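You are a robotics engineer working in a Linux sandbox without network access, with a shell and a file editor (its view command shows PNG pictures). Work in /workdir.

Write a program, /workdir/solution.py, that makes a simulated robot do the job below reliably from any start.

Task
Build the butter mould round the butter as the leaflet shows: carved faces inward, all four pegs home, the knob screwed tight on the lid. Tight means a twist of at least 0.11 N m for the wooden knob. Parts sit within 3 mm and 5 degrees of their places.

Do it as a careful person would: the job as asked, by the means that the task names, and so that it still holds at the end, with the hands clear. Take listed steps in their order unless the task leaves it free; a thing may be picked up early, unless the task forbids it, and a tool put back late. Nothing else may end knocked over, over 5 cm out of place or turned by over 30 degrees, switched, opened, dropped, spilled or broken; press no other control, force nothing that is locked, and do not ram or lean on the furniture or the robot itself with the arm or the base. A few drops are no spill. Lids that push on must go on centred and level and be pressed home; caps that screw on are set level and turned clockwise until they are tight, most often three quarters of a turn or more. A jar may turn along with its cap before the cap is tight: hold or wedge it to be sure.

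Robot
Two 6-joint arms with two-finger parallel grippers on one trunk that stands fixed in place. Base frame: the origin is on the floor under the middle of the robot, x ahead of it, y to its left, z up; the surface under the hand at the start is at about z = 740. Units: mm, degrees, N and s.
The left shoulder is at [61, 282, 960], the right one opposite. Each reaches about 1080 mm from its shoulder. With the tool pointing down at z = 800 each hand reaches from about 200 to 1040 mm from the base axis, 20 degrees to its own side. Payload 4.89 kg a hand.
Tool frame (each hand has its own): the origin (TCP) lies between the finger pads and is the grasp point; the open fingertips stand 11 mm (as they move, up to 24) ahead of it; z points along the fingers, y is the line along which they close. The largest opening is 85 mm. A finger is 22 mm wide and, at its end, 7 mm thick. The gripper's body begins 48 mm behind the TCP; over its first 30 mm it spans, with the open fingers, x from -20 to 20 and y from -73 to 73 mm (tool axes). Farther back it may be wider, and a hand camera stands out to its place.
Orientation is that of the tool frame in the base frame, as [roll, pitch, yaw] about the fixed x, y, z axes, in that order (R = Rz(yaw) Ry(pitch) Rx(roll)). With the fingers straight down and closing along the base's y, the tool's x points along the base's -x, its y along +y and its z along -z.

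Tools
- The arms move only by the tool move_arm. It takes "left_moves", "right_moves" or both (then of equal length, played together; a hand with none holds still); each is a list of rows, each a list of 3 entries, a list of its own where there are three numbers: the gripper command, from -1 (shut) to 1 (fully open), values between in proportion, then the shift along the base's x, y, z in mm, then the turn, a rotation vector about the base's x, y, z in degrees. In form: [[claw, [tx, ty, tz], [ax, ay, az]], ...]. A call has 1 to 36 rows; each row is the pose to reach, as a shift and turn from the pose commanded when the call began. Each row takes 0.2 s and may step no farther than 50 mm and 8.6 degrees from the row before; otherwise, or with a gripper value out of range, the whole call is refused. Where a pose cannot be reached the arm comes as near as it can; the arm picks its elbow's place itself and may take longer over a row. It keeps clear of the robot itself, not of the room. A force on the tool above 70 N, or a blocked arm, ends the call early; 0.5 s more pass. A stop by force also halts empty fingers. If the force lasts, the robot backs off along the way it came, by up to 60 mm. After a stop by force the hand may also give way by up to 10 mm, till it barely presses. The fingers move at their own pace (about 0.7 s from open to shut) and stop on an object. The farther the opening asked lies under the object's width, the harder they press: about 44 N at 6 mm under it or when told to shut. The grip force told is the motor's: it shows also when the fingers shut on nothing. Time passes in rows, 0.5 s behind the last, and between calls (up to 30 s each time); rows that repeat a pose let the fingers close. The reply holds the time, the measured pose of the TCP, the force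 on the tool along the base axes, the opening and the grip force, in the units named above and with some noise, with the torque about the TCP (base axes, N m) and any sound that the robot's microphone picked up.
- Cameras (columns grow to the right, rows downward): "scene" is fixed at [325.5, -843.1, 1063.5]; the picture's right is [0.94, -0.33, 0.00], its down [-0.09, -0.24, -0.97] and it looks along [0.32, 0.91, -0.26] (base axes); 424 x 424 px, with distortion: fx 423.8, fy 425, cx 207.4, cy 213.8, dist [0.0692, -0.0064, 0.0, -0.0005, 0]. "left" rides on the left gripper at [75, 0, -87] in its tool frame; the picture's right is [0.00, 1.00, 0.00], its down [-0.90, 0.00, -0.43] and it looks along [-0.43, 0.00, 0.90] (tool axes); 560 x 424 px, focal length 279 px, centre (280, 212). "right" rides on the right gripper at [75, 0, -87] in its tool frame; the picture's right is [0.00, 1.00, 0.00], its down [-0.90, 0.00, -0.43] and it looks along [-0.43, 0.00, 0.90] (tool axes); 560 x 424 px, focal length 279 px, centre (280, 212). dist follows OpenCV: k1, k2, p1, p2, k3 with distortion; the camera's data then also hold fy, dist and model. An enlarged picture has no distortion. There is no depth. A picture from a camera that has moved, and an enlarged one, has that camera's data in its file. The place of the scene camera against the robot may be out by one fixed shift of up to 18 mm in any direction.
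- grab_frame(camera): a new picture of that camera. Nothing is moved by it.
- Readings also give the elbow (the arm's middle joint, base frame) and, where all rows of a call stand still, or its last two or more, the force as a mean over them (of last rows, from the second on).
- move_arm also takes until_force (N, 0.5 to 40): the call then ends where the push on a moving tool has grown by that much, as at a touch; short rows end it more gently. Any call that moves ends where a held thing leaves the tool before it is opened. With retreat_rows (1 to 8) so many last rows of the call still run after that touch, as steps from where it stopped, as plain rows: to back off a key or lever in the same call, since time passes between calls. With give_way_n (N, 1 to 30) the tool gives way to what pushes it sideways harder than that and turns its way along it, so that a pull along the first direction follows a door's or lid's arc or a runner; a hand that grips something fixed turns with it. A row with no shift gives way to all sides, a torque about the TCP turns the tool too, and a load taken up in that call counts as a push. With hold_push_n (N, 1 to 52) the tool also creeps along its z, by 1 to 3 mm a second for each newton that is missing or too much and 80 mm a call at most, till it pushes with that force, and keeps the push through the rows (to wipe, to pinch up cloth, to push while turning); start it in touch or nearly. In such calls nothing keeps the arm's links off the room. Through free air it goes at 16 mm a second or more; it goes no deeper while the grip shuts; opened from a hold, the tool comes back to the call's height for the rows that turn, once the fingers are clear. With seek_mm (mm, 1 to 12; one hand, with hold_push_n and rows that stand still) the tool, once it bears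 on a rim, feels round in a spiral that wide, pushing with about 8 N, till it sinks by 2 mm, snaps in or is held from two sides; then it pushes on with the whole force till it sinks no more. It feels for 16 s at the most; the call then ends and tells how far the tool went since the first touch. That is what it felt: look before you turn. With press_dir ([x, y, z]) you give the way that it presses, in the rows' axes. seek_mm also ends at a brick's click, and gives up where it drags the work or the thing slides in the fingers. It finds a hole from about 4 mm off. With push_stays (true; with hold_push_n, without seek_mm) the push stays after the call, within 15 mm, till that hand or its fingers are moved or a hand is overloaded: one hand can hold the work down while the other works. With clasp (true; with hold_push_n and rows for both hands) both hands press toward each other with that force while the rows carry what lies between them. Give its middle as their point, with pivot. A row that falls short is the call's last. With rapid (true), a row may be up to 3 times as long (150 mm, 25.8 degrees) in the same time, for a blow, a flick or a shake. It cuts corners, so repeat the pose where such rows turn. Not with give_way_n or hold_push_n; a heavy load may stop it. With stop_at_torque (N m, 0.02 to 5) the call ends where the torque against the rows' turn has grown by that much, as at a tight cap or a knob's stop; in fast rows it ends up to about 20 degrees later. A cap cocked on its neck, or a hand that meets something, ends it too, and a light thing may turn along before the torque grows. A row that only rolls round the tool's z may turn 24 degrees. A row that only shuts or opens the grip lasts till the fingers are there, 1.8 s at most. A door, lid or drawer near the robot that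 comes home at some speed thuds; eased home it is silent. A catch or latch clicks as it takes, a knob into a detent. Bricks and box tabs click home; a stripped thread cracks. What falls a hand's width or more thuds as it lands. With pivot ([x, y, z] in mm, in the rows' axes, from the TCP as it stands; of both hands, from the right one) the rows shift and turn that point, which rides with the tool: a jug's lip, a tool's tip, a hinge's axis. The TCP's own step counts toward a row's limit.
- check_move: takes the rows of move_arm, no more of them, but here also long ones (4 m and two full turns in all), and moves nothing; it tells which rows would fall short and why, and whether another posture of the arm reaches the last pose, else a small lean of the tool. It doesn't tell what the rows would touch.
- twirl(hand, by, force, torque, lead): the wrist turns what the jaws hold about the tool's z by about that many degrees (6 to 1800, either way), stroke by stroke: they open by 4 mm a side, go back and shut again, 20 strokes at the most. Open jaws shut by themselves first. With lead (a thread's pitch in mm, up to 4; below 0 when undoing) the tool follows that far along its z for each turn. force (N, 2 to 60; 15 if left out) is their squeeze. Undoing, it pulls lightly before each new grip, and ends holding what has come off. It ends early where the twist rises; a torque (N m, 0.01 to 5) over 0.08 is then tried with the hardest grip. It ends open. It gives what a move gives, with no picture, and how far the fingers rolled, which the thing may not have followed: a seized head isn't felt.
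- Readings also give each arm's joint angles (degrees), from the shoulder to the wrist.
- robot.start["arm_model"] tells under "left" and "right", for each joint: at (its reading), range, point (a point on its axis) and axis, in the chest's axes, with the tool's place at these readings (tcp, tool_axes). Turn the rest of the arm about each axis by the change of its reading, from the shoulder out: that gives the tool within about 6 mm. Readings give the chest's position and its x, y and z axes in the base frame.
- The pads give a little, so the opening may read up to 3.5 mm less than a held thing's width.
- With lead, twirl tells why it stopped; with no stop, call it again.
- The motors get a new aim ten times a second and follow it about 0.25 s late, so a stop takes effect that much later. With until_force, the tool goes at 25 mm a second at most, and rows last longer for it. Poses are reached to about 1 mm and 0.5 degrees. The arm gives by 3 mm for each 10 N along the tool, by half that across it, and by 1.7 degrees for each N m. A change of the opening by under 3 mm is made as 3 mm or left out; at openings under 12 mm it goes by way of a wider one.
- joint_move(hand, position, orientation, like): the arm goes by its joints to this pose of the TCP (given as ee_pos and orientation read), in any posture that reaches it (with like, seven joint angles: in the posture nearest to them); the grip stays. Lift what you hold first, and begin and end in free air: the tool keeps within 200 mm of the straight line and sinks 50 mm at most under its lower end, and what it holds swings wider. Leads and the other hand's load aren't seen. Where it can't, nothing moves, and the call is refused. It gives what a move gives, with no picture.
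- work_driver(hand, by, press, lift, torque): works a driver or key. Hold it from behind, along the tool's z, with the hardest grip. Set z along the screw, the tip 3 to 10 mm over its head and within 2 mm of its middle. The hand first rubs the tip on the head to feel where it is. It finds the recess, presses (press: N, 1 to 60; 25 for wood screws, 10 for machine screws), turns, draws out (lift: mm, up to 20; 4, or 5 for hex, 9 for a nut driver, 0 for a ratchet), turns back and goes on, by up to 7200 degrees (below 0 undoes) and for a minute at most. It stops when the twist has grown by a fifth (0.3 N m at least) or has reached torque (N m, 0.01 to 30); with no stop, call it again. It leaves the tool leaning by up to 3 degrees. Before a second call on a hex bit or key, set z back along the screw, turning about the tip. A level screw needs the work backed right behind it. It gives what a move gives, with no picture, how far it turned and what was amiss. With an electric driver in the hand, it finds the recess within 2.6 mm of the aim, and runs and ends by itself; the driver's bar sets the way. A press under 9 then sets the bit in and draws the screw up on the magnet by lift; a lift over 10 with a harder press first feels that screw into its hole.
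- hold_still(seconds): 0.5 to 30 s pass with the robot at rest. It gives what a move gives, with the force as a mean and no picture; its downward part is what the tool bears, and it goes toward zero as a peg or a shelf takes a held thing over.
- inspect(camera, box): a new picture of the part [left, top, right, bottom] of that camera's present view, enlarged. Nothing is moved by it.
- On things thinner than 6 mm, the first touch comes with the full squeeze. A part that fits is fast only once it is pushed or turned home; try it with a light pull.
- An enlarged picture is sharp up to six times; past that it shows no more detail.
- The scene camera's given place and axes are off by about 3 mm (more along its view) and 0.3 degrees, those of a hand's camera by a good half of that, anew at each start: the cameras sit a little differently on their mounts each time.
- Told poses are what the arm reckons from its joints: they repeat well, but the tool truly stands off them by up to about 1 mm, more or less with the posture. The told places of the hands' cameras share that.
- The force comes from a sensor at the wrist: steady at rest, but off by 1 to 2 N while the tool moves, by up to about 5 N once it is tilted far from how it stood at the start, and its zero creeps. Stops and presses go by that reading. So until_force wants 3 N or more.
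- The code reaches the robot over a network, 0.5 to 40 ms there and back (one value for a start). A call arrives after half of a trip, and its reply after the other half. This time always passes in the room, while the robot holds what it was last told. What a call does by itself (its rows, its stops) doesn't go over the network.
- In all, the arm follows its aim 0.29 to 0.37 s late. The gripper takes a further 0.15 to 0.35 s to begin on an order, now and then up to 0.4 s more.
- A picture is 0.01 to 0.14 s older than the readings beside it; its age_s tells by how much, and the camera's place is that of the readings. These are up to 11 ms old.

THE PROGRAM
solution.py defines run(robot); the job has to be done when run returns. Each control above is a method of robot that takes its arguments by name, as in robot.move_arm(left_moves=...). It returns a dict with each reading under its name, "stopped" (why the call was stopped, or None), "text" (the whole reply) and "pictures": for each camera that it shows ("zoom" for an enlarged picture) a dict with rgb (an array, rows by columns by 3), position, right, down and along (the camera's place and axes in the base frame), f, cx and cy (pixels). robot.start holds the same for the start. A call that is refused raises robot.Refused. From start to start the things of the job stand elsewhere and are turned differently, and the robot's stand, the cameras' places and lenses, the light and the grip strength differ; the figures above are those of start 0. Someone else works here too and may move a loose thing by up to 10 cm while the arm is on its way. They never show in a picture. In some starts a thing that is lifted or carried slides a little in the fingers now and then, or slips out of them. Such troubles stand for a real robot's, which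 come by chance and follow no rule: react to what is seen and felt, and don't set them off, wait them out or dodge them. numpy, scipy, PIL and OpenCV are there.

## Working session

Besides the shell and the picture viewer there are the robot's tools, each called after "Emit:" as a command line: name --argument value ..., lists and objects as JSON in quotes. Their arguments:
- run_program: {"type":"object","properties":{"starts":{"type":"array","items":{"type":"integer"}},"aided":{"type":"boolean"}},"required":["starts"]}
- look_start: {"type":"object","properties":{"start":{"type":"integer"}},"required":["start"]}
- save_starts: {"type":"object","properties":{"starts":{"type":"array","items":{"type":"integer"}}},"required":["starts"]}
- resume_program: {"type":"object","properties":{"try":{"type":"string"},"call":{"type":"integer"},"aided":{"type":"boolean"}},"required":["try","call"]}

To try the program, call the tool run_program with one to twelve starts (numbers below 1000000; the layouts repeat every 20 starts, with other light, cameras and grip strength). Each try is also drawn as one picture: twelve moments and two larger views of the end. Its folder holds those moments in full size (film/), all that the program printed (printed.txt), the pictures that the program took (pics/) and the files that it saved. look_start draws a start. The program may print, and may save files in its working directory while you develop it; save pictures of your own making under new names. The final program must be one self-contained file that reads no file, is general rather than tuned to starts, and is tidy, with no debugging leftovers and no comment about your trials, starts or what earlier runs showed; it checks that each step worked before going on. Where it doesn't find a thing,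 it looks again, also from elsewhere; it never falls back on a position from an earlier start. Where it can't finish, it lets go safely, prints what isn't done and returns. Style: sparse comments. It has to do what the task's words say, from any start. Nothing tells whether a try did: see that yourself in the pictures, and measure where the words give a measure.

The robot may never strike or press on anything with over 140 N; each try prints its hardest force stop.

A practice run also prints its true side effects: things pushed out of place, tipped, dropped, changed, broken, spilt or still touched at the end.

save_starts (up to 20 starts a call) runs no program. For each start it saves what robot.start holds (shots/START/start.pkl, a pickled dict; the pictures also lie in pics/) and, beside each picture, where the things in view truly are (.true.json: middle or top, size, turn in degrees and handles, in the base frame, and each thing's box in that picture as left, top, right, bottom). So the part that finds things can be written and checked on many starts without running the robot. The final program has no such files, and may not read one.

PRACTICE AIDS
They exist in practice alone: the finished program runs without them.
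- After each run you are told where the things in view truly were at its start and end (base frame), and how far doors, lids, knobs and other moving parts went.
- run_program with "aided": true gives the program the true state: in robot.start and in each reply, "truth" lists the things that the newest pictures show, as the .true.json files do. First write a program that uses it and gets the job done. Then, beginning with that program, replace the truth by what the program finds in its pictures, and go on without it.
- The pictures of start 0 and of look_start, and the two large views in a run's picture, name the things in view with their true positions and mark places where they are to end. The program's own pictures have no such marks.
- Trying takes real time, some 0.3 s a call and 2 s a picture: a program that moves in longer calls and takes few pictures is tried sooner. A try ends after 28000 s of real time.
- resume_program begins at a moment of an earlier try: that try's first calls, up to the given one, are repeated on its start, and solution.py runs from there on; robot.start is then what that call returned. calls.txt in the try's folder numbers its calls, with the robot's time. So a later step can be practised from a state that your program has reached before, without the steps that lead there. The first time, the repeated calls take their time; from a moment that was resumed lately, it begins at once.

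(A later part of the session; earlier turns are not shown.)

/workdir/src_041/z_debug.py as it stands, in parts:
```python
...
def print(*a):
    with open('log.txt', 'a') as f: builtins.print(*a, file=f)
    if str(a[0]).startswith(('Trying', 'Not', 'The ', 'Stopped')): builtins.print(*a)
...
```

Emit:
run_program --starts '[136,144,145,146,147,148,149,150,151,152,153,154]' --aided false

```text
start 136: the program ran to its end; ended at 874 s after 404 calls; force stops 0; side effects: none; picture: runs/046_start136/film.png
truly, at the start (base frame, mm): marble bed middle [504.0, 26.0, 756.0], turned -13.0 degrees; end board middle [589.0, -248.0, 785.0], turned -20.0 degrees; carved side middle [683.0, 215.0, 785.0], turned -96.0 degrees; end board middle [641.0, -268.0, 785.0], turned -20.0 degrees; carved side middle [739.0, 208.0, 785.0], turned -96.0 degrees; locking peg middle [736.0, -139.0, 785.0], turned -97.0 degrees; locking peg middle [730.0, -187.0, 785.0], turned -97.0 degrees; locking peg middle [725.0, -235.0, 785.0], turned -97.0 degrees; locking peg middle [719.0, -283.0, 785.0], turned -97.0 degrees; cold butter middle [517.0, 291.0, 771.0], turned -84.0 degrees; mould lid middle [482.0, -288.0, 757.0], turned 98.0 degrees; wooden knob middle [773.0, -478.0, 759.0], turned -95.0 degrees; peg block middle [727.0, -211.0, 760.0], turned -97.0 degrees; short draining stand middle [615.0, -258.0, 750.0], turned -110.0 degrees; long draining stand middle [711.0, 211.0, 750.0], turned -96.0 degrees; blue dish middle [517.0, 291.0, 746.0], turned -84.0 degrees
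truly, at the end (base frame, mm): marble bed middle [504.0, 26.0, 756.0], turned -13.0 degrees; end board middle [570.0, 10.0, 800.0], turned -14.0 degrees; carved side middle [495.0, -9.0, 800.0], turned 167.0 degrees; end board middle [437.0, 42.0, 800.0], turned -14.0 degrees; carved side middle [512.0, 61.0, 800.0], turned -13.0 degrees; locking peg middle [426.0, -8.0, 819.0], turned -14.0 degrees; locking peg middle [449.0, 91.0, 819.0], turned 166.0 degrees; locking peg middle [558.0, -39.0, 819.0], turned 166.0 degrees; locking peg middle [582.0, 59.0, 819.0], turned 166.0 degrees; cold butter middle [505.0, 26.0, 800.0], turned -14.0 degrees; mould lid middle [503.0, 26.0, 844.0], turned 167.0 degrees; wooden knob middle [503.0, 26.0, 869.0], turned -56.0 degrees; blue dish middle [517.0, 291.0, 746.0], turned -84.0 degrees
Trying again: the knob slipped out of the fingers
The mould is built.

start 144: the program ran to its end; ended at 846 s after 403 calls; force stops 0; side effects: none; picture: runs/046_start144/film.png
truly, at the start (base frame, mm): marble bed middle [553.0, 5.0, 756.0], turned -29.0 degrees; end board middle [442.0, -236.0, 785.0], turned 0.0 degrees; carved side middle [598.0, 272.0, 785.0], turned -110.0 degrees; end board middle [498.0, -236.0, 785.0], turned 0.0 degrees; carved side middle [651.0, 254.0, 785.0], turned -110.0 degrees; locking peg middle [706.0, -183.0, 785.0], turned -88.0 degrees; locking peg middle [707.0, -231.0, 785.0], turned -88.0 degrees; locking peg middle [708.0, -279.0, 785.0], turned -88.0 degrees; locking peg middle [710.0, -327.0, 785.0], turned -88.0 degrees; cold butter middle [409.0, 250.0, 771.0], turned -78.0 degrees; mould lid middle [551.0, -387.0, 757.0], turned -11.0 degrees; wooden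 knob middle [757.0, -484.0, 759.0], turned 177.0 degrees; short draining stand middle [470.0, -236.0, 750.0], turned -90.0 degrees; long draining stand middle [625.0, 263.0, 750.0], turned -110.0 degrees; blue dish middle [409.0, 250.0, 746.0], turned -78.0 degrees; peg block middle [708.0, -255.0, 760.0], turned -88.0 degrees
truly, at the end (base frame, mm): marble bed middle [553.0, 5.0, 756.0], turned -29.0 degrees; end board middle [494.0, 38.0, 800.0], turned -29.0 degrees; carved side middle [535.0, -26.0, 800.0], turned 151.0 degrees; end board middle [613.0, -27.0, 800.0], turned -29.0 degrees; carved side middle [571.0, 37.0, 800.0], turned -29.0 degrees; locking peg middle [469.0, -6.0, 819.0], turned 151.0 degrees; locking peg middle [588.0, -72.0, 819.0], turned 151.0 degrees; locking peg middle [638.0, 17.0, 819.0], turned -29.0 degrees; locking peg middle [519.0, 82.0, 819.0], turned -29.0 degrees; cold butter middle [555.0, 5.0, 800.0], turned -29.0 degrees; mould lid middle [553.0, 5.0, 844.0], turned -29.0 degrees; wooden knob middle [553.0, 5.0, 869.0], turned -123.0 degrees; blue dish middle [409.0, 250.0, 746.0], turned -78.0 degrees; short draining stand middle [470.0, -236.0, 750.0], turned -90.0 degrees
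Trying again: the carved side slipped out of the fingers
The mould is built.

start 145: the program ran to its end; ended at 1265 s after 548 calls; force stops 0; side effects: none; picture: runs/046_start145/film.png
truly, at the start (base frame, mm): marble bed middle [707.0, 112.0, 756.0], turned -12.0 degrees; end board middle [532.0, -132.0, 785.0], turned -12.0 degrees; carved side middle [728.0, 417.0, 785.0], turned -86.0 degrees; end board middle [587.0, -143.0, 785.0], turned -12.0 degrees; carved side middle [784.0, 421.0, 785.0], turned -86.0 degrees; locking peg middle [788.0, -85.0, 785.0], turned -96.0 degrees; locking peg middle [782.0, -133.0, 785.0], turned -96.0 degrees; locking peg middle [777.0, -180.0, 785.0], turned -96.0 degrees; locking peg middle [772.0, -228.0, 785.0], turned -96.0 degrees; cold butter middle [628.0, 381.0, 771.0], turned -88.0 degrees; mould lid middle [681.0, -313.0, 757.0], turned 0.0 degrees; wooden knob middle [553.0, -255.0, 759.0], turned -122.0 degrees; short draining stand middle [559.0, -137.0, 750.0], turned -102.0 degrees; blue dish middle [628.0, 381.0, 746.0], turned -88.0 degrees; peg block middle [780.0, -156.0, 760.0], turned -96.0 degrees; long draining stand middle [756.0, 419.0, 750.0], turned -86.0 degrees
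truly, at the end (base frame, mm): marble bed middle [707.0, 112.0, 756.0], turned -12.0 degrees; end board middle [774.0, 97.0, 800.0], turned -12.0 degrees; carved side middle [715.0, 147.0, 800.0], turned -12.0 degrees; end board middle [641.0, 125.0, 800.0], turned -12.0 degrees; carved side middle [699.0, 76.0, 800.0], turned 168.0 degrees; locking peg middle [651.0, 175.0, 819.0], turned 168.0 degrees; locking peg middle [630.0, 76.0, 819.0], turned 168.0 degrees; locking peg middle [763.0, 48.0, 819.0], turned 168.0 degrees; locking peg middle [784.0, 147.0, 819.0], turned 168.0 degrees; cold butter middle [707.0, 111.0, 800.0], turned 168.0 degrees; mould lid middle [707.0, 111.0, 844.0], turned -12.0 degrees; wooden knob middle [707.0, 111.0, 869.0], turned -104.0 degrees; blue dish middle [628.0, 381.0, 746.0], turned -88.0 degrees
Trying again: the right arm cannot reach its place
Trying again: the right arm cannot reach its place
The mould is built.

start 146: the program ran to its end; ended at 857 s after 398 calls; force stops 0; side effects: none; picture: runs/046_start146/film.png
truly, at the start (base frame, mm): marble bed middle [580.0, 10.0, 756.0], turned -26.0 degrees; end board middle [531.0, -275.0, 785.0], turned 25.0 degrees; carved side middle [655.0, 279.0, 785.0], turned -97.0 degrees; end board middle [581.0, -251.0, 785.0], turned 25.0 degrees; carved side middle [711.0, 272.0, 785.0], turned -97.0 degrees; locking peg middle [667.0, -194.0, 785.0], turned -87.0 degrees; locking peg middle [669.0, -242.0, 785.0], turned -87.0 degrees; locking peg middle [672.0, -290.0, 785.0], turned -87.0 degrees; locking peg middle [674.0, -338.0, 785.0], turned -87.0 degrees; cold butter middle [486.0, 251.0, 771.0], turned -121.0 degrees; mould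 lid middle [860.0, -371.0, 757.0], turned -38.0 degrees; wooden knob middle [596.0, -490.0, 759.0], turned 48.0 degrees; peg block middle [670.0, -266.0, 760.0], turned -87.0 degrees; long draining stand middle [683.0, 275.0, 750.0], turned -97.0 degrees; short draining stand middle [556.0, -263.0, 750.0], turned -65.0 degrees; blue dish middle [486.0, 251.0, 746.0], turned -121.0 degrees
truly, at the end (base frame, mm): marble bed middle [580.0, 10.0, 756.0], turned -26.0 degrees; end board middle [519.0, 38.0, 800.0], turned 154.0 degrees; carved side middle [564.0, -23.0, 800.0], turned 154.0 degrees; end board middle [642.0, -20.0, 800.0], turned 154.0 degrees; carved side middle [596.0, 41.0, 800.0], turned -26.0 degrees; locking peg middle [663.0, 25.0, 819.0], turned 154.0 degrees; locking peg middle [497.0, -7.0, 819.0], turned 154.0 degrees; locking peg middle [619.0, -66.0, 819.0], turned -26.0 degrees; locking peg middle [541.0, 84.0, 819.0], turned -26.0 degrees; cold butter middle [581.0, 10.0, 800.0], turned 154.0 degrees; mould lid middle [581.0, 9.0, 844.0], turned -25.0 degrees; wooden knob middle [581.0, 9.0, 869.0], turned 113.0 degrees; blue dish middle [486.0, 251.0, 746.0], turned -121.0 degrees; short draining stand middle [556.0, -263.0, 750.0], turned -65.0 degrees
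The mould is built.

start 147: the program ran to its end; ended at 822 s after 384 calls; force stops 0; side effects: none; picture: runs/046_start147/film.png
truly, at the start (base frame, mm): marble bed middle [528.0, -32.0, 756.0], turned -174.0 degrees; end board middle [488.0, -270.0, 785.0], turned -13.0 degrees; carved side middle [661.0, 199.0, 785.0], turned -88.0 degrees; end board middle [543.0, -282.0, 785.0], turned -13.0 degrees; carved side middle [717.0, 200.0, 785.0], turned -88.0 degrees; locking peg middle [633.0, -283.0, 785.0], turned -80.0 degrees; locking peg middle [642.0, -331.0, 785.0], turned -80.0 degrees; locking peg middle [650.0, -378.0, 785.0], turned -80.0 degrees; locking peg middle [659.0, -425.0, 785.0], turned -80.0 degrees; cold butter middle [558.0, 223.0, 771.0], turned -90.0 degrees; mould lid middle [778.0, -528.0, 757.0], turned -44.0 degrees; wooden knob middle [806.0, -207.0, 759.0], turned -54.0 degrees; peg block middle [646.0, -354.0, 760.0], turned -80.0 degrees; short draining stand middle [516.0, -276.0, 750.0], turned -103.0 degrees; long draining stand middle [689.0, 200.0, 750.0], turned -88.0 degrees; blue dish middle [558.0, 223.0, 746.0], turned -90.0 degrees
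truly, at the end (base frame, mm): marble bed middle [528.0, -32.0, 756.0], turned -174.0 degrees; end board middle [460.0, -38.0, 800.0], turned 5.0 degrees; carved side middle [525.0, 5.0, 800.0], turned 6.0 degrees; end board middle [596.0, -24.0, 800.0], turned 6.0 degrees; carved side middle [531.0, -67.0, 800.0], turned -174.0 degrees; locking peg middle [601.0, -75.0, 819.0], turned 6.0 degrees; locking peg middle [591.0, 26.0, 819.0], turned 5.0 degrees; locking peg middle [465.0, -88.0, 819.0], turned 5.0 degrees; locking peg middle [456.0, 13.0, 819.0], turned 5.0 degrees; cold butter middle [528.0, -31.0, 800.0], turned 6.0 degrees; mould lid middle [528.0, -31.0, 844.0], turned 6.0 degrees; wooden knob middle [528.0, -31.0, 869.0], turned -17.0 degrees; short draining stand middle [516.0, -276.0, 750.0], turned -103.0 degrees; peg block middle [646.0, -354.0, 760.0], turned -80.0 degrees
The mould is built.

start 148: the program ran to its end; ended at 805 s after 371 calls; force stops 0; side effects: none; picture: runs/046_start148/film.png
truly, at the start (base frame, mm): marble bed middle [481.0, 9.0, 756.0], turned -37.0 degrees; end board middle [535.0, -260.0, 785.0], turned -2.0 degrees; carved side middle [644.0, 306.0, 785.0], turned -100.0 degrees; end board middle [591.0, -262.0, 785.0], turned -2.0 degrees; carved side middle [699.0, 297.0, 785.0], turned -100.0 degrees; locking peg middle [682.0, -212.0, 785.0], turned -90.0 degrees; locking peg middle [682.0, -260.0, 785.0], turned -90.0 degrees; locking peg middle [682.0, -308.0, 785.0], turned -90.0 degrees; locking peg middle [682.0, -356.0, 785.0], turned -90.0 degrees; cold butter middle [512.0, 298.0, 771.0], turned -95.0 degrees; mould lid middle [394.0, -277.0, 757.0], turned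 -24.0 degrees; wooden knob middle [799.0, -264.0, 759.0], turned -79.0 degrees; peg block middle [682.0, -284.0, 760.0], turned -90.0 degrees; short draining stand middle [563.0, -261.0, 750.0], turned -92.0 degrees; blue dish middle [512.0, 298.0, 746.0], turned -95.0 degrees; long draining stand middle [671.0, 301.0, 750.0], turned -100.0 degrees
truly, at the end (base frame, mm): marble bed middle [481.0, 9.0, 756.0], turned -37.0 degrees; end board middle [426.0, 51.0, 800.0], turned -37.0 degrees; carved side middle [458.0, -19.0, 800.0], turned 143.0 degrees; end board middle [535.0, -31.0, 800.0], turned -37.0 degrees; carved side middle [503.0, 38.0, 800.0], turned -37.0 degrees; locking peg middle [457.0, 91.0, 819.0], turned 142.0 degrees; locking peg middle [565.0, 9.0, 819.0], turned -37.0 degrees; locking peg middle [504.0, -72.0, 819.0], turned -37.0 degrees; locking peg middle [396.0, 10.0, 819.0], turned -38.0 degrees; cold butter middle [482.0, 9.0, 800.0], turned 143.0 degrees; mould lid middle [480.0, 10.0, 844.0], turned -38.0 degrees; wooden knob middle [480.0, 10.0, 869.0], turned -57.0 degrees; blue dish middle [512.0, 298.0, 746.0], turned -95.0 degrees; short draining stand middle [563.0, -261.0, 750.0], turned -92.0 degrees
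The mould is built.

start 149: the program ran to its end; ended at 826 s after 371 calls; force stops 0; side effects: none; picture: runs/046_start149/film.png
truly, at the start (base frame, mm): marble bed middle [434.0, 10.0, 756.0], turned 44.0 degrees; end board middle [503.0, -271.0, 785.0], turned 16.0 degrees; carved side middle [613.0, 315.0, 785.0], turned -88.0 degrees; end board middle [557.0, -255.0, 785.0], turned 16.0 degrees; carved side middle [669.0, 317.0, 785.0], turned -88.0 degrees; locking peg middle [641.0, -140.0, 785.0], turned -77.0 degrees; locking peg middle [652.0, -187.0, 785.0], turned -77.0 degrees; locking peg middle [663.0, -234.0, 785.0], turned -77.0 degrees; locking peg middle [674.0, -280.0, 785.0], turned -77.0 degrees; cold butter middle [488.0, 280.0, 771.0], turned -104.0 degrees; mould lid middle [634.0, -463.0, 757.0], turned -122.0 degrees; wooden knob middle [850.0, -396.0, 759.0], turned -132.0 degrees; peg block middle [658.0, -210.0, 760.0], turned -77.0 degrees; short draining stand middle [530.0, -263.0, 750.0], turned -74.0 degrees; long draining stand middle [641.0, 316.0, 750.0], turned -88.0 degrees; blue dish middle [488.0, 280.0, 746.0], turned -104.0 degrees
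truly, at the end (base frame, mm): marble bed middle [434.0, 10.0, 756.0], turned 44.0 degrees; end board middle [483.0, 57.0, 800.0], turned 44.0 degrees; carved side middle [409.0, 36.0, 800.0], turned 44.0 degrees; end board middle [385.0, -37.0, 800.0], turned 44.0 degrees; carved side middle [458.0, -16.0, 800.0], turned -136.0 degrees; locking peg middle [350.0, 0.0, 819.0], turned 43.0 degrees; locking peg middle [419.0, -74.0, 819.0], turned 43.0 degrees; locking peg middle [518.0, 20.0, 819.0], turned 44.0 degrees; locking peg middle [448.0, 94.0, 819.0], turned 43.0 degrees; cold butter middle [434.0, 10.0, 800.0], turned -136.0 degrees; mould lid middle [434.0, 10.0, 844.0], turned -137.0 degrees; wooden knob middle [434.0, 10.0, 869.0], turned -89.0 degrees; blue dish middle [488.0, 280.0, 746.0], turned -104.0 degrees; short draining stand middle [530.0, -263.0, 750.0], turned -74.0 degrees; long draining stand middle [641.0, 316.0, 750.0], turned -88.0 degrees
The mould is built.

start 150: the program ran to its end; ended at 898 s after 412 calls; force stops 0; side effects: none; picture: runs/046_start150/film.png
truly, at the start (base frame, mm): marble bed middle [544.0, -91.0, 756.0], turned -168.0 degrees; end board middle [487.0, -337.0, 785.0], turned -13.0 degrees; carved side middle [654.0, 197.0, 785.0], turned -77.0 degrees; end board middle [542.0, -350.0, 785.0], turned -13.0 degrees; carved side middle [708.0, 209.0, 785.0], turned -77.0 degrees; locking peg middle [668.0, -248.0, 785.0], turned -96.0 degrees; locking peg middle [663.0, -296.0, 785.0], turned -96.0 degrees; locking peg middle [659.0, -344.0, 785.0], turned -96.0 degrees; locking peg middle [654.0, -392.0, 785.0], turned -96.0 degrees; cold butter middle [448.0, 159.0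, 771.0], turned -56.0 degrees; mould lid middle [623.0, -533.0, 757.0], turned 136.0 degrees; wooden knob middle [782.0, -300.0, 759.0], turned 59.0 degrees; blue dish middle [448.0, 159.0, 746.0], turned -56.0 degrees; long draining stand middle [681.0, 203.0, 750.0], turned -77.0 degrees; short draining stand middle [514.0, -344.0, 750.0], turned -103.0 degrees; peg block middle [661.0, -320.0, 760.0], turned -96.0 degrees
truly, at the end (base frame, mm): marble bed middle [544.0, -91.0, 756.0], turned -168.0 degrees; end board middle [477.0, -105.0, 800.0], turned 12.0 degrees; carved side middle [537.0, -55.0, 800.0], turned 12.0 degrees; end board middle [610.0, -76.0, 800.0], turned 12.0 degrees; carved side middle [552.0, -126.0, 800.0], turned -168.0 degrees; locking peg middle [599.0, -27.0, 819.0], turned -168.0 degrees; locking peg middle [622.0, -126.0, 819.0], turned -168.0 degrees; locking peg middle [488.0, -155.0, 819.0], turned -168.0 degrees; locking peg middle [466.0, -56.0, 819.0], turned 12.0 degrees; cold butter middle [544.0, -91.0, 800.0], turned 12.0 degrees; mould lid middle [544.0, -91.0, 844.0], turned -168.0 degrees; wooden knob middle [544.0, -91.0, 869.0], turned 55.0 degrees; short draining stand middle [514.0, -344.0, 750.0], turned -103.0 degrees; peg block middle [661.0, -320.0, 760.0], turned -96.0 degrees
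The mould is built.

start 151: the program ran to its end; ended at 849 s after 405 calls; force stops 0; side effects: none; picture: runs/046_start151/film.png
truly, at the start (base frame, mm): marble bed middle [656.0, -71.0, 756.0], turned 90.0 degrees; end board middle [553.0, -298.0, 785.0], turned 31.0 degrees; carved side middle [693.0, 250.0, 785.0], turned -57.0 degrees; end board middle [601.0, -269.0, 785.0], turned 31.0 degrees; carved side middle [740.0, 280.0, 785.0], turned -57.0 degrees; locking peg middle [714.0, -252.0, 785.0], turned -95.0 degrees; locking peg middle [710.0, -300.0, 785.0], turned -95.0 degrees; locking peg middle [706.0, -347.0, 785.0], turned -95.0 degrees; locking peg middle [702.0, -395.0, 785.0], turned -95.0 degrees; cold butter middle [522.0, 226.0, 771.0], turned -128.0 degrees; mould lid middle [529.0, -464.0, 757.0], turned 77.0 degrees; wooden knob middle [824.0, -271.0, 759.0], turned -59.0 degrees; short draining stand middle [577.0, -283.0, 750.0], turned -59.0 degrees; peg block middle [708.0, -324.0, 760.0], turned -95.0 degrees; blue dish middle [522.0, 226.0, 746.0], turned -128.0 degrees; long draining stand middle [716.0, 265.0, 750.0], turned -57.0 degrees
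truly, at the end (base frame, mm): marble bed middle [656.0, -71.0, 756.0], turned 90.0 degrees; end board middle [655.0, -3.0, 800.0], turned 90.0 degrees; carved side middle [619.0, -70.0, 800.0], turned 90.0 degrees; end board middle [656.0, -139.0, 800.0], turned 90.0 degrees; carved side middle [691.0, -71.0, 800.0], turned -90.0 degrees; locking peg middle [604.0, -3.0, 819.0], turned -90.0 degrees; locking peg middle [605.0, -139.0, 819.0], turned -90.0 degrees; locking peg middle [706.0, -139.0, 819.0], turned -90.0 degrees; locking peg middle [706.0, -4.0, 819.0], turned -90.0 degrees; cold butter middle [657.0, -71.0, 800.0], turned 90.0 degrees; mould lid middle [655.0, -71.0, 844.0], turned -90.0 degrees; wooden knob middle [655.0, -71.0, 869.0], turned -28.0 degrees; short draining stand middle [577.0, -283.0, 750.0], turned -59.0 degrees; blue dish middle [526.0, 224.0, 746.0], turned -130.0 degrees
Trying again: the butter slipped out of the fingers
The mould is built.

start 152: the program ran to its end; ended at 869 s after 400 calls; force stops 0; side effects: none; picture: runs/046_start152/film.png
truly, at the start (base frame, mm): marble bed middle [634.0, -88.0, 756.0], turned -128.0 degrees; end board middle [588.0, -374.0, 785.0], turned 23.0 degrees; carved side middle [704.0, 228.0, 785.0], turned -111.0 degrees; end board middle [639.0, -353.0, 785.0], turned 23.0 degrees; carved side middle [757.0, 209.0, 785.0], turned -111.0 degrees; locking peg middle [735.0, -291.0, 785.0], turned -94.0 degrees; locking peg middle [732.0, -339.0, 785.0], turned -94.0 degrees; locking peg middle [729.0, -387.0, 785.0], turned -94.0 degrees; locking peg middle [726.0, -435.0, 785.0], turned -94.0 degrees; cold butter middle [544.0, 157.0, 771.0],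 turned -89.0 degrees; mould lid middle [834.0, -439.0, 757.0], turned -58.0 degrees; wooden knob middle [539.0, -489.0, 759.0], turned -165.0 degrees; blue dish middle [544.0, 157.0, 746.0], turned -89.0 degrees; short draining stand middle [613.0, -363.0, 750.0], turned -67.0 degrees; peg block middle [730.0, -363.0, 760.0], turned -94.0 degrees; long draining stand middle [731.0, 218.0, 750.0], turned -111.0 degrees
truly, at the end (base frame, mm): marble bed middle [634.0, -88.0, 756.0], turned -128.0 degrees; end board middle [592.0, -141.0, 800.0], turned 52.0 degrees; carved side middle [606.0, -65.0, 800.0], turned 52.0 degrees; end board middle [676.0, -33.0, 800.0], turned 52.0 degrees; carved side middle [662.0, -110.0, 800.0], turned -128.0 degrees; locking peg middle [632.0, -172.0, 819.0], turned -128.0 degrees; locking peg middle [716.0, -65.0, 819.0], turned 52.0 degrees; locking peg middle [552.0, -109.0, 819.0], turned 52.0 degrees; locking peg middle [636.0, -2.0, 819.0], turned 52.0 degrees; cold butter middle [634.0, -88.0, 800.0], turned 52.0 degrees; mould lid middle [635.0, -87.0, 844.0], turned 52.0 degrees; wooden knob middle [635.0, -87.0, 869.0], turned -113.0 degrees; short draining stand middle [613.0, -363.0, 750.0], turned -67.0 degrees
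The mould is built.

start 153: the program ran to its end; ended at 788 s after 373 calls; force stops 0; side effects: none; picture: runs/046_start153/film.png
truly, at the start (base frame, mm): marble bed middle [502.0, -104.0, 756.0], turned 145.0 degrees; end board middle [509.0, -355.0, 785.0], turned 0.0 degrees; carved side middle [685.0, 192.0, 785.0], turned -76.0 degrees; end board middle [565.0, -355.0, 785.0], turned 0.0 degrees; carved side middle [739.0, 206.0, 785.0], turned -76.0 degrees; locking peg middle [711.0, -311.0, 785.0], turned -92.0 degrees; locking peg middle [709.0, -359.0, 785.0], turned -92.0 degrees; locking peg middle [707.0, -407.0, 785.0], turned -92.0 degrees; locking peg middle [705.0, -455.0, 785.0], turned -92.0 degrees; cold butter middle [508.0, 169.0, 771.0], turned -77.0 degrees; mould lid middle [519.0, -525.0, 757.0], turned -46.0 degrees; wooden knob middle [771.0, -193.0, 759.0], turned 65.0 degrees; blue dish middle [508.0, 169.0, 746.0], turned -77.0 degrees; short draining stand middle [537.0, -355.0, 750.0], turned -90.0 degrees; long draining stand middle [712.0, 199.0, 750.0], turned -76.0 degrees; peg block middle [708.0, -383.0, 760.0], turned -92.0 degrees
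truly, at the end (base frame, mm): marble bed middle [502.0, -104.0, 756.0], turned 145.0 degrees; end board middle [557.0, -144.0, 800.0], turned 144.0 degrees; carved side middle [480.0, -134.0, 800.0], turned 145.0 degrees; end board middle [446.0, -65.0, 800.0], turned 145.0 degrees; carved side middle [523.0, -75.0, 800.0], turned -35.0 degrees; locking peg middle [586.0, -103.0, 819.0], turned 144.0 degrees; locking peg middle [527.0, -185.0, 819.0], turned -36.0 degrees; locking peg middle [476.0, -24.0, 819.0], turned -36.0 degrees; locking peg middle [417.0, -106.0, 819.0], turned -36.0 degrees; cold butter middle [502.0, -104.0, 800.0], turned -35.0 degrees; mould lid middle [502.0, -105.0, 844.0], turned -36.0 degrees; wooden knob middle [502.0, -105.0, 869.0], turned 101.0 degrees; short draining stand middle [537.0, -355.0, 750.0], turned -90.0 degrees
The mould is built.

start 154: the program ran to its end; ended at 768 s after 374 calls; force stops 0; side effects: none; picture: runs/046_start154/film.png
truly, at the start (base frame, mm): marble bed middle [546.0, 3.0, 756.0], turned -13.0 degrees; end board middle [484.0, -218.0, 785.0], turned -36.0 degrees; carved side middle [630.0, 282.0, 785.0], turned -92.0 degrees; end board middle [529.0, -250.0, 785.0], turned -36.0 degrees; carved side middle [686.0, 280.0, 785.0], turned -92.0 degrees; locking peg middle [630.0, -172.0, 785.0], turned -89.0 degrees; locking peg middle [631.0, -220.0, 785.0], turned -89.0 degrees; locking peg middle [632.0, -268.0, 785.0], turned -89.0 degrees; locking peg middle [634.0, -316.0, 785.0], turned -89.0 degrees; cold butter middle [463.0, 231.0, 771.0], turned -117.0 degrees; mould lid middle [732.0, -447.0, 757.0], turned -160.0 degrees; wooden knob middle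 [506.0, -447.0, 759.0], turned 21.0 degrees; blue dish middle [463.0, 231.0, 746.0], turned -117.0 degrees; long draining stand middle [658.0, 281.0, 750.0], turned -92.0 degrees; short draining stand middle [507.0, -234.0, 750.0], turned -126.0 degrees; peg block middle [632.0, -244.0, 760.0], turned -89.0 degrees
truly, at the end (base frame, mm): marble bed middle [546.0, 3.0, 756.0], turned -13.0 degrees; end board middle [480.0, 20.0, 800.0], turned -14.0 degrees; carved side middle [537.0, -31.0, 800.0], turned 167.0 degrees; end board middle [612.0, -12.0, 800.0], turned -14.0 degrees; carved side middle [555.0, 39.0, 800.0], turned -13.0 degrees; locking peg middle [600.0, -61.0, 819.0], turned 166.0 degrees; locking peg middle [492.0, 69.0, 819.0], turned 166.0 degrees; locking peg middle [468.0, -30.0, 819.0], turned -14.0 degrees; locking peg middle [625.0, 37.0, 819.0], turned 167.0 degrees; cold butter middle [547.0, 4.0, 800.0], turned 167.0 degrees; mould lid middle [546.0, 3.0, 844.0], turned 167.0 degrees; wooden knob middle [546.0, 3.0, 869.0], turned 69.0 degrees; blue dish middle [462.0, 231.0, 746.0], turned -117.0 degrees; short draining stand middle [507.0, -234.0, 750.0], turned -126.0 degrees
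The mould is built.
```

```bash
cd /workdir; python3 - <<'E'
import itertools
for s in (145,150):
    L=[l.split() for l in open(f'runs/046_start{s}/calls.txt') if l[0].isdigit()]
    out=[]
    for k,g in itertools.groupby(L,key=lambda l:l[3]):
        g=list(g)
        out.append(f"{g[0][0]}@{float(g[0][1]):.0f}:{k[0]}{len(g) if len(g)>1 else ''}")
    print(s,' '.join(out),'\n')
E
```

```text
145 1@3:m2 3@5:g 4@10:m3 7@12:g 8@16:m 9@16:g 10@20:m 11@20:g 12@21:m5 17@30:g 18@34:m 19@34:g 20@37:m 21@37:g 22@38:m2 24@42:g 25@46:m2 27@48:i 28@49:m7 35@58:g 36@60:m8 44@73:g 45@74:m3 48@79:i 49@80:m7 56@90:g 57@92:m8 65@105:g 66@107:m3 69@113:g 70@118:m2 72@119:i 73@121:m8 81@133:g 82@135:m6 88@149:g 89@150:m2 91@152:g 92@156:m2 94@157:i 95@158:m3 98@163:g 99@164:m7 106@175:g 107@177:m8 115@191:g 116@192:m13 129@209:g 130@210:m12 142@235:g 143@236:m2 145@239:g 146@242:m 147@242:g 148@245:m2 150@246:i 151@247:m3 154@252:g 155@254:m7 162@264:g 163@266:m8 171@280:g 172@281:m13 185@299:g 186@301:m12 198@324:g 199@326:m3 202@331:g 203@336:m2 205@337:i 206@339:m7 213@349:g 214@350:m8 222@365:g 223@367:m3 226@371:i 227@373:m7 234@382:g 235@384:m8 243@398:g 244@400:m2 246@403:g 247@406:m2 249@408:i 250@409:m2 252@411:g 253@417:m 254@417:g 255@420:m 256@420:g 257@424:m 258@424:g 259@427:m 260@427:g 261@445:m2 263@450:g 264@453:m 265@453:g 266@456:m3 269@459:g 270@462:m 271@462:g 272@478:m3 275@486:i 276@488:m3 279@498:g 280@502:m 281@502:g 282@505:m2 284@506:g 285@510:m 286@510:g 287@534:m2 289@538:g 290@542:m 291@542:g 292@546:m 293@546:g 294@549:m 295@549:g 296@567:m3 299@575:i 300@577:m3 303@586:g 304@589:m 305@590:g 306@593:m 307@593:g 308@596:m 309@596:g 310@612:m 311@612:g 312@616:m2 314@617:i 315@619:m7 322@628:g 323@630:m8 331@644:g 332@646:m3 335@650:i 336@652:m 337@652:g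 338@654:m2 340@656:i 341@658:m 342@658:g 343@664:m 344@664:g 345@667:m 346@667:g 347@671:m 348@671:g 349@674:m 350@674:g 351@688:m2 353@692:g 354@695:m 355@695:g 356@699:m2 358@700:g 359@704:m 360@704:g 361@718:m4 365@730:i 366@731:m2 368@735:g 369@738:m 370@738:g 371@742:m 372@742:g 373@745:m 374@746:g 375@762:m2 377@765:g 378@769:m 379@769:g 380@772:m 381@772:g 382@776:m 383@776:g 384@793:m3 387@800:i 388@802:m2 390@807:g 391@811:m 392@811:g 393@814:m 394@814:g 395@818:m 396@818:g 397@830:m2 399@835:g 400@838:m 401@838:g 402@842:m13 415@866:i 416@868:m2 418@871:g 419@875:m 420@875:g 421@878:m11 432@891:g 433@894:m 434@894:g 435@898:m2 437@900:i 438@901:m7 445@911:g 446@912:m8 454@926:g 455@929:m2 457@932:g 458@936:m3 461@944:i 462@946:m8 470@958:g 471@959:m6 477@969:g 478@971:m2 480@975:g 481@976:m3 484@984:i 485@986:m8 493@996:g 494@998:m3 497@1011:t 498@1012:m2 500@1070:t 501@1071:m2 503@1126:t 504@1126:m2 506@1179:t 507@1180:m2 509@1195:t 510@1196:m5 515@1201:g 516@1204:m12 528@1225:g 529@1227:m4 533@1237:g 534@1239:m12 546@1260:g 547@1262:m2 

150 1@2:m2 3@4:g 4@10:m4 8@13:g 9@17:m 10@17:g 11@20:m 12@20:g 13@22:m5 18@31:g 19@34:m 20@34:g 21@38:m 22@38:g 23@39:m2 25@43:g 26@47:m2 28@49:i 29@50:m7 36@60:g 37@62:m8 45@75:g 46@76:m3 49@80:i 50@82:m7 57@92:g 58@93:m8 66@106:g 67@107:m3 70@112:g 71@116:m2 73@118:i 74@119:m8 82@132:g 83@133:m6 89@147:g 90@148:m2 92@151:g 93@155:m2 95@156:i 96@157:m3 99@162:g 100@164:m7 107@174:g 108@176:m8 116@190:g 117@192:m13 130@210:g 131@211:m12 143@234:g 144@236:m3 147@239:i 148@240:m3 151@245:g 152@246:m7 159@257:g 160@258:m8 168@273:g 169@275:m13 182@293:g 183@295:m12 195@318:g 196@320:m3 199@326:g 200@330:m2 202@332:i 203@333:m7 210@342:g 211@344:m8 219@357:g 220@359:m2 222@361:g 223@364:m 224@364:g 225@369:m2 227@370:i 228@372:m7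 235@381:g 236@383:m8 244@396:g 245@398:m2 247@400:g 248@404:m2 250@406:i 251@407:m7 258@417:g 259@418:m9 268@448:g 269@451:m3 272@456:i 273@457:m7 280@468:g 281@470:m8 289@484:g 290@486:m2 292@488:g 293@491:m3 296@499:i 297@501:m8 305@513:g 306@515:m6 312@526:g 313@528:m2 315@530:g 316@533:m3 319@540:i 320@542:m 321@542:g 322@548:m 323@548:g 324@551:m 325@551:g 326@555:m 327@555:g 328@558:m 329@558:g 330@566:m3 333@574:i 334@576:m10 344@604:g 345@605:m9 354@625:i 355@627:m8 363@640:g 364@642:m3 367@654:t 368@656:m2 370@715:t 371@716:m2 373@771:t 374@772:m2 376@825:t 377@826:m2 379@841:t 380@842:m4 384@845:g 385@848:m12 397@869:g 398@871:m12 410@892:g 411@895:m2 
```

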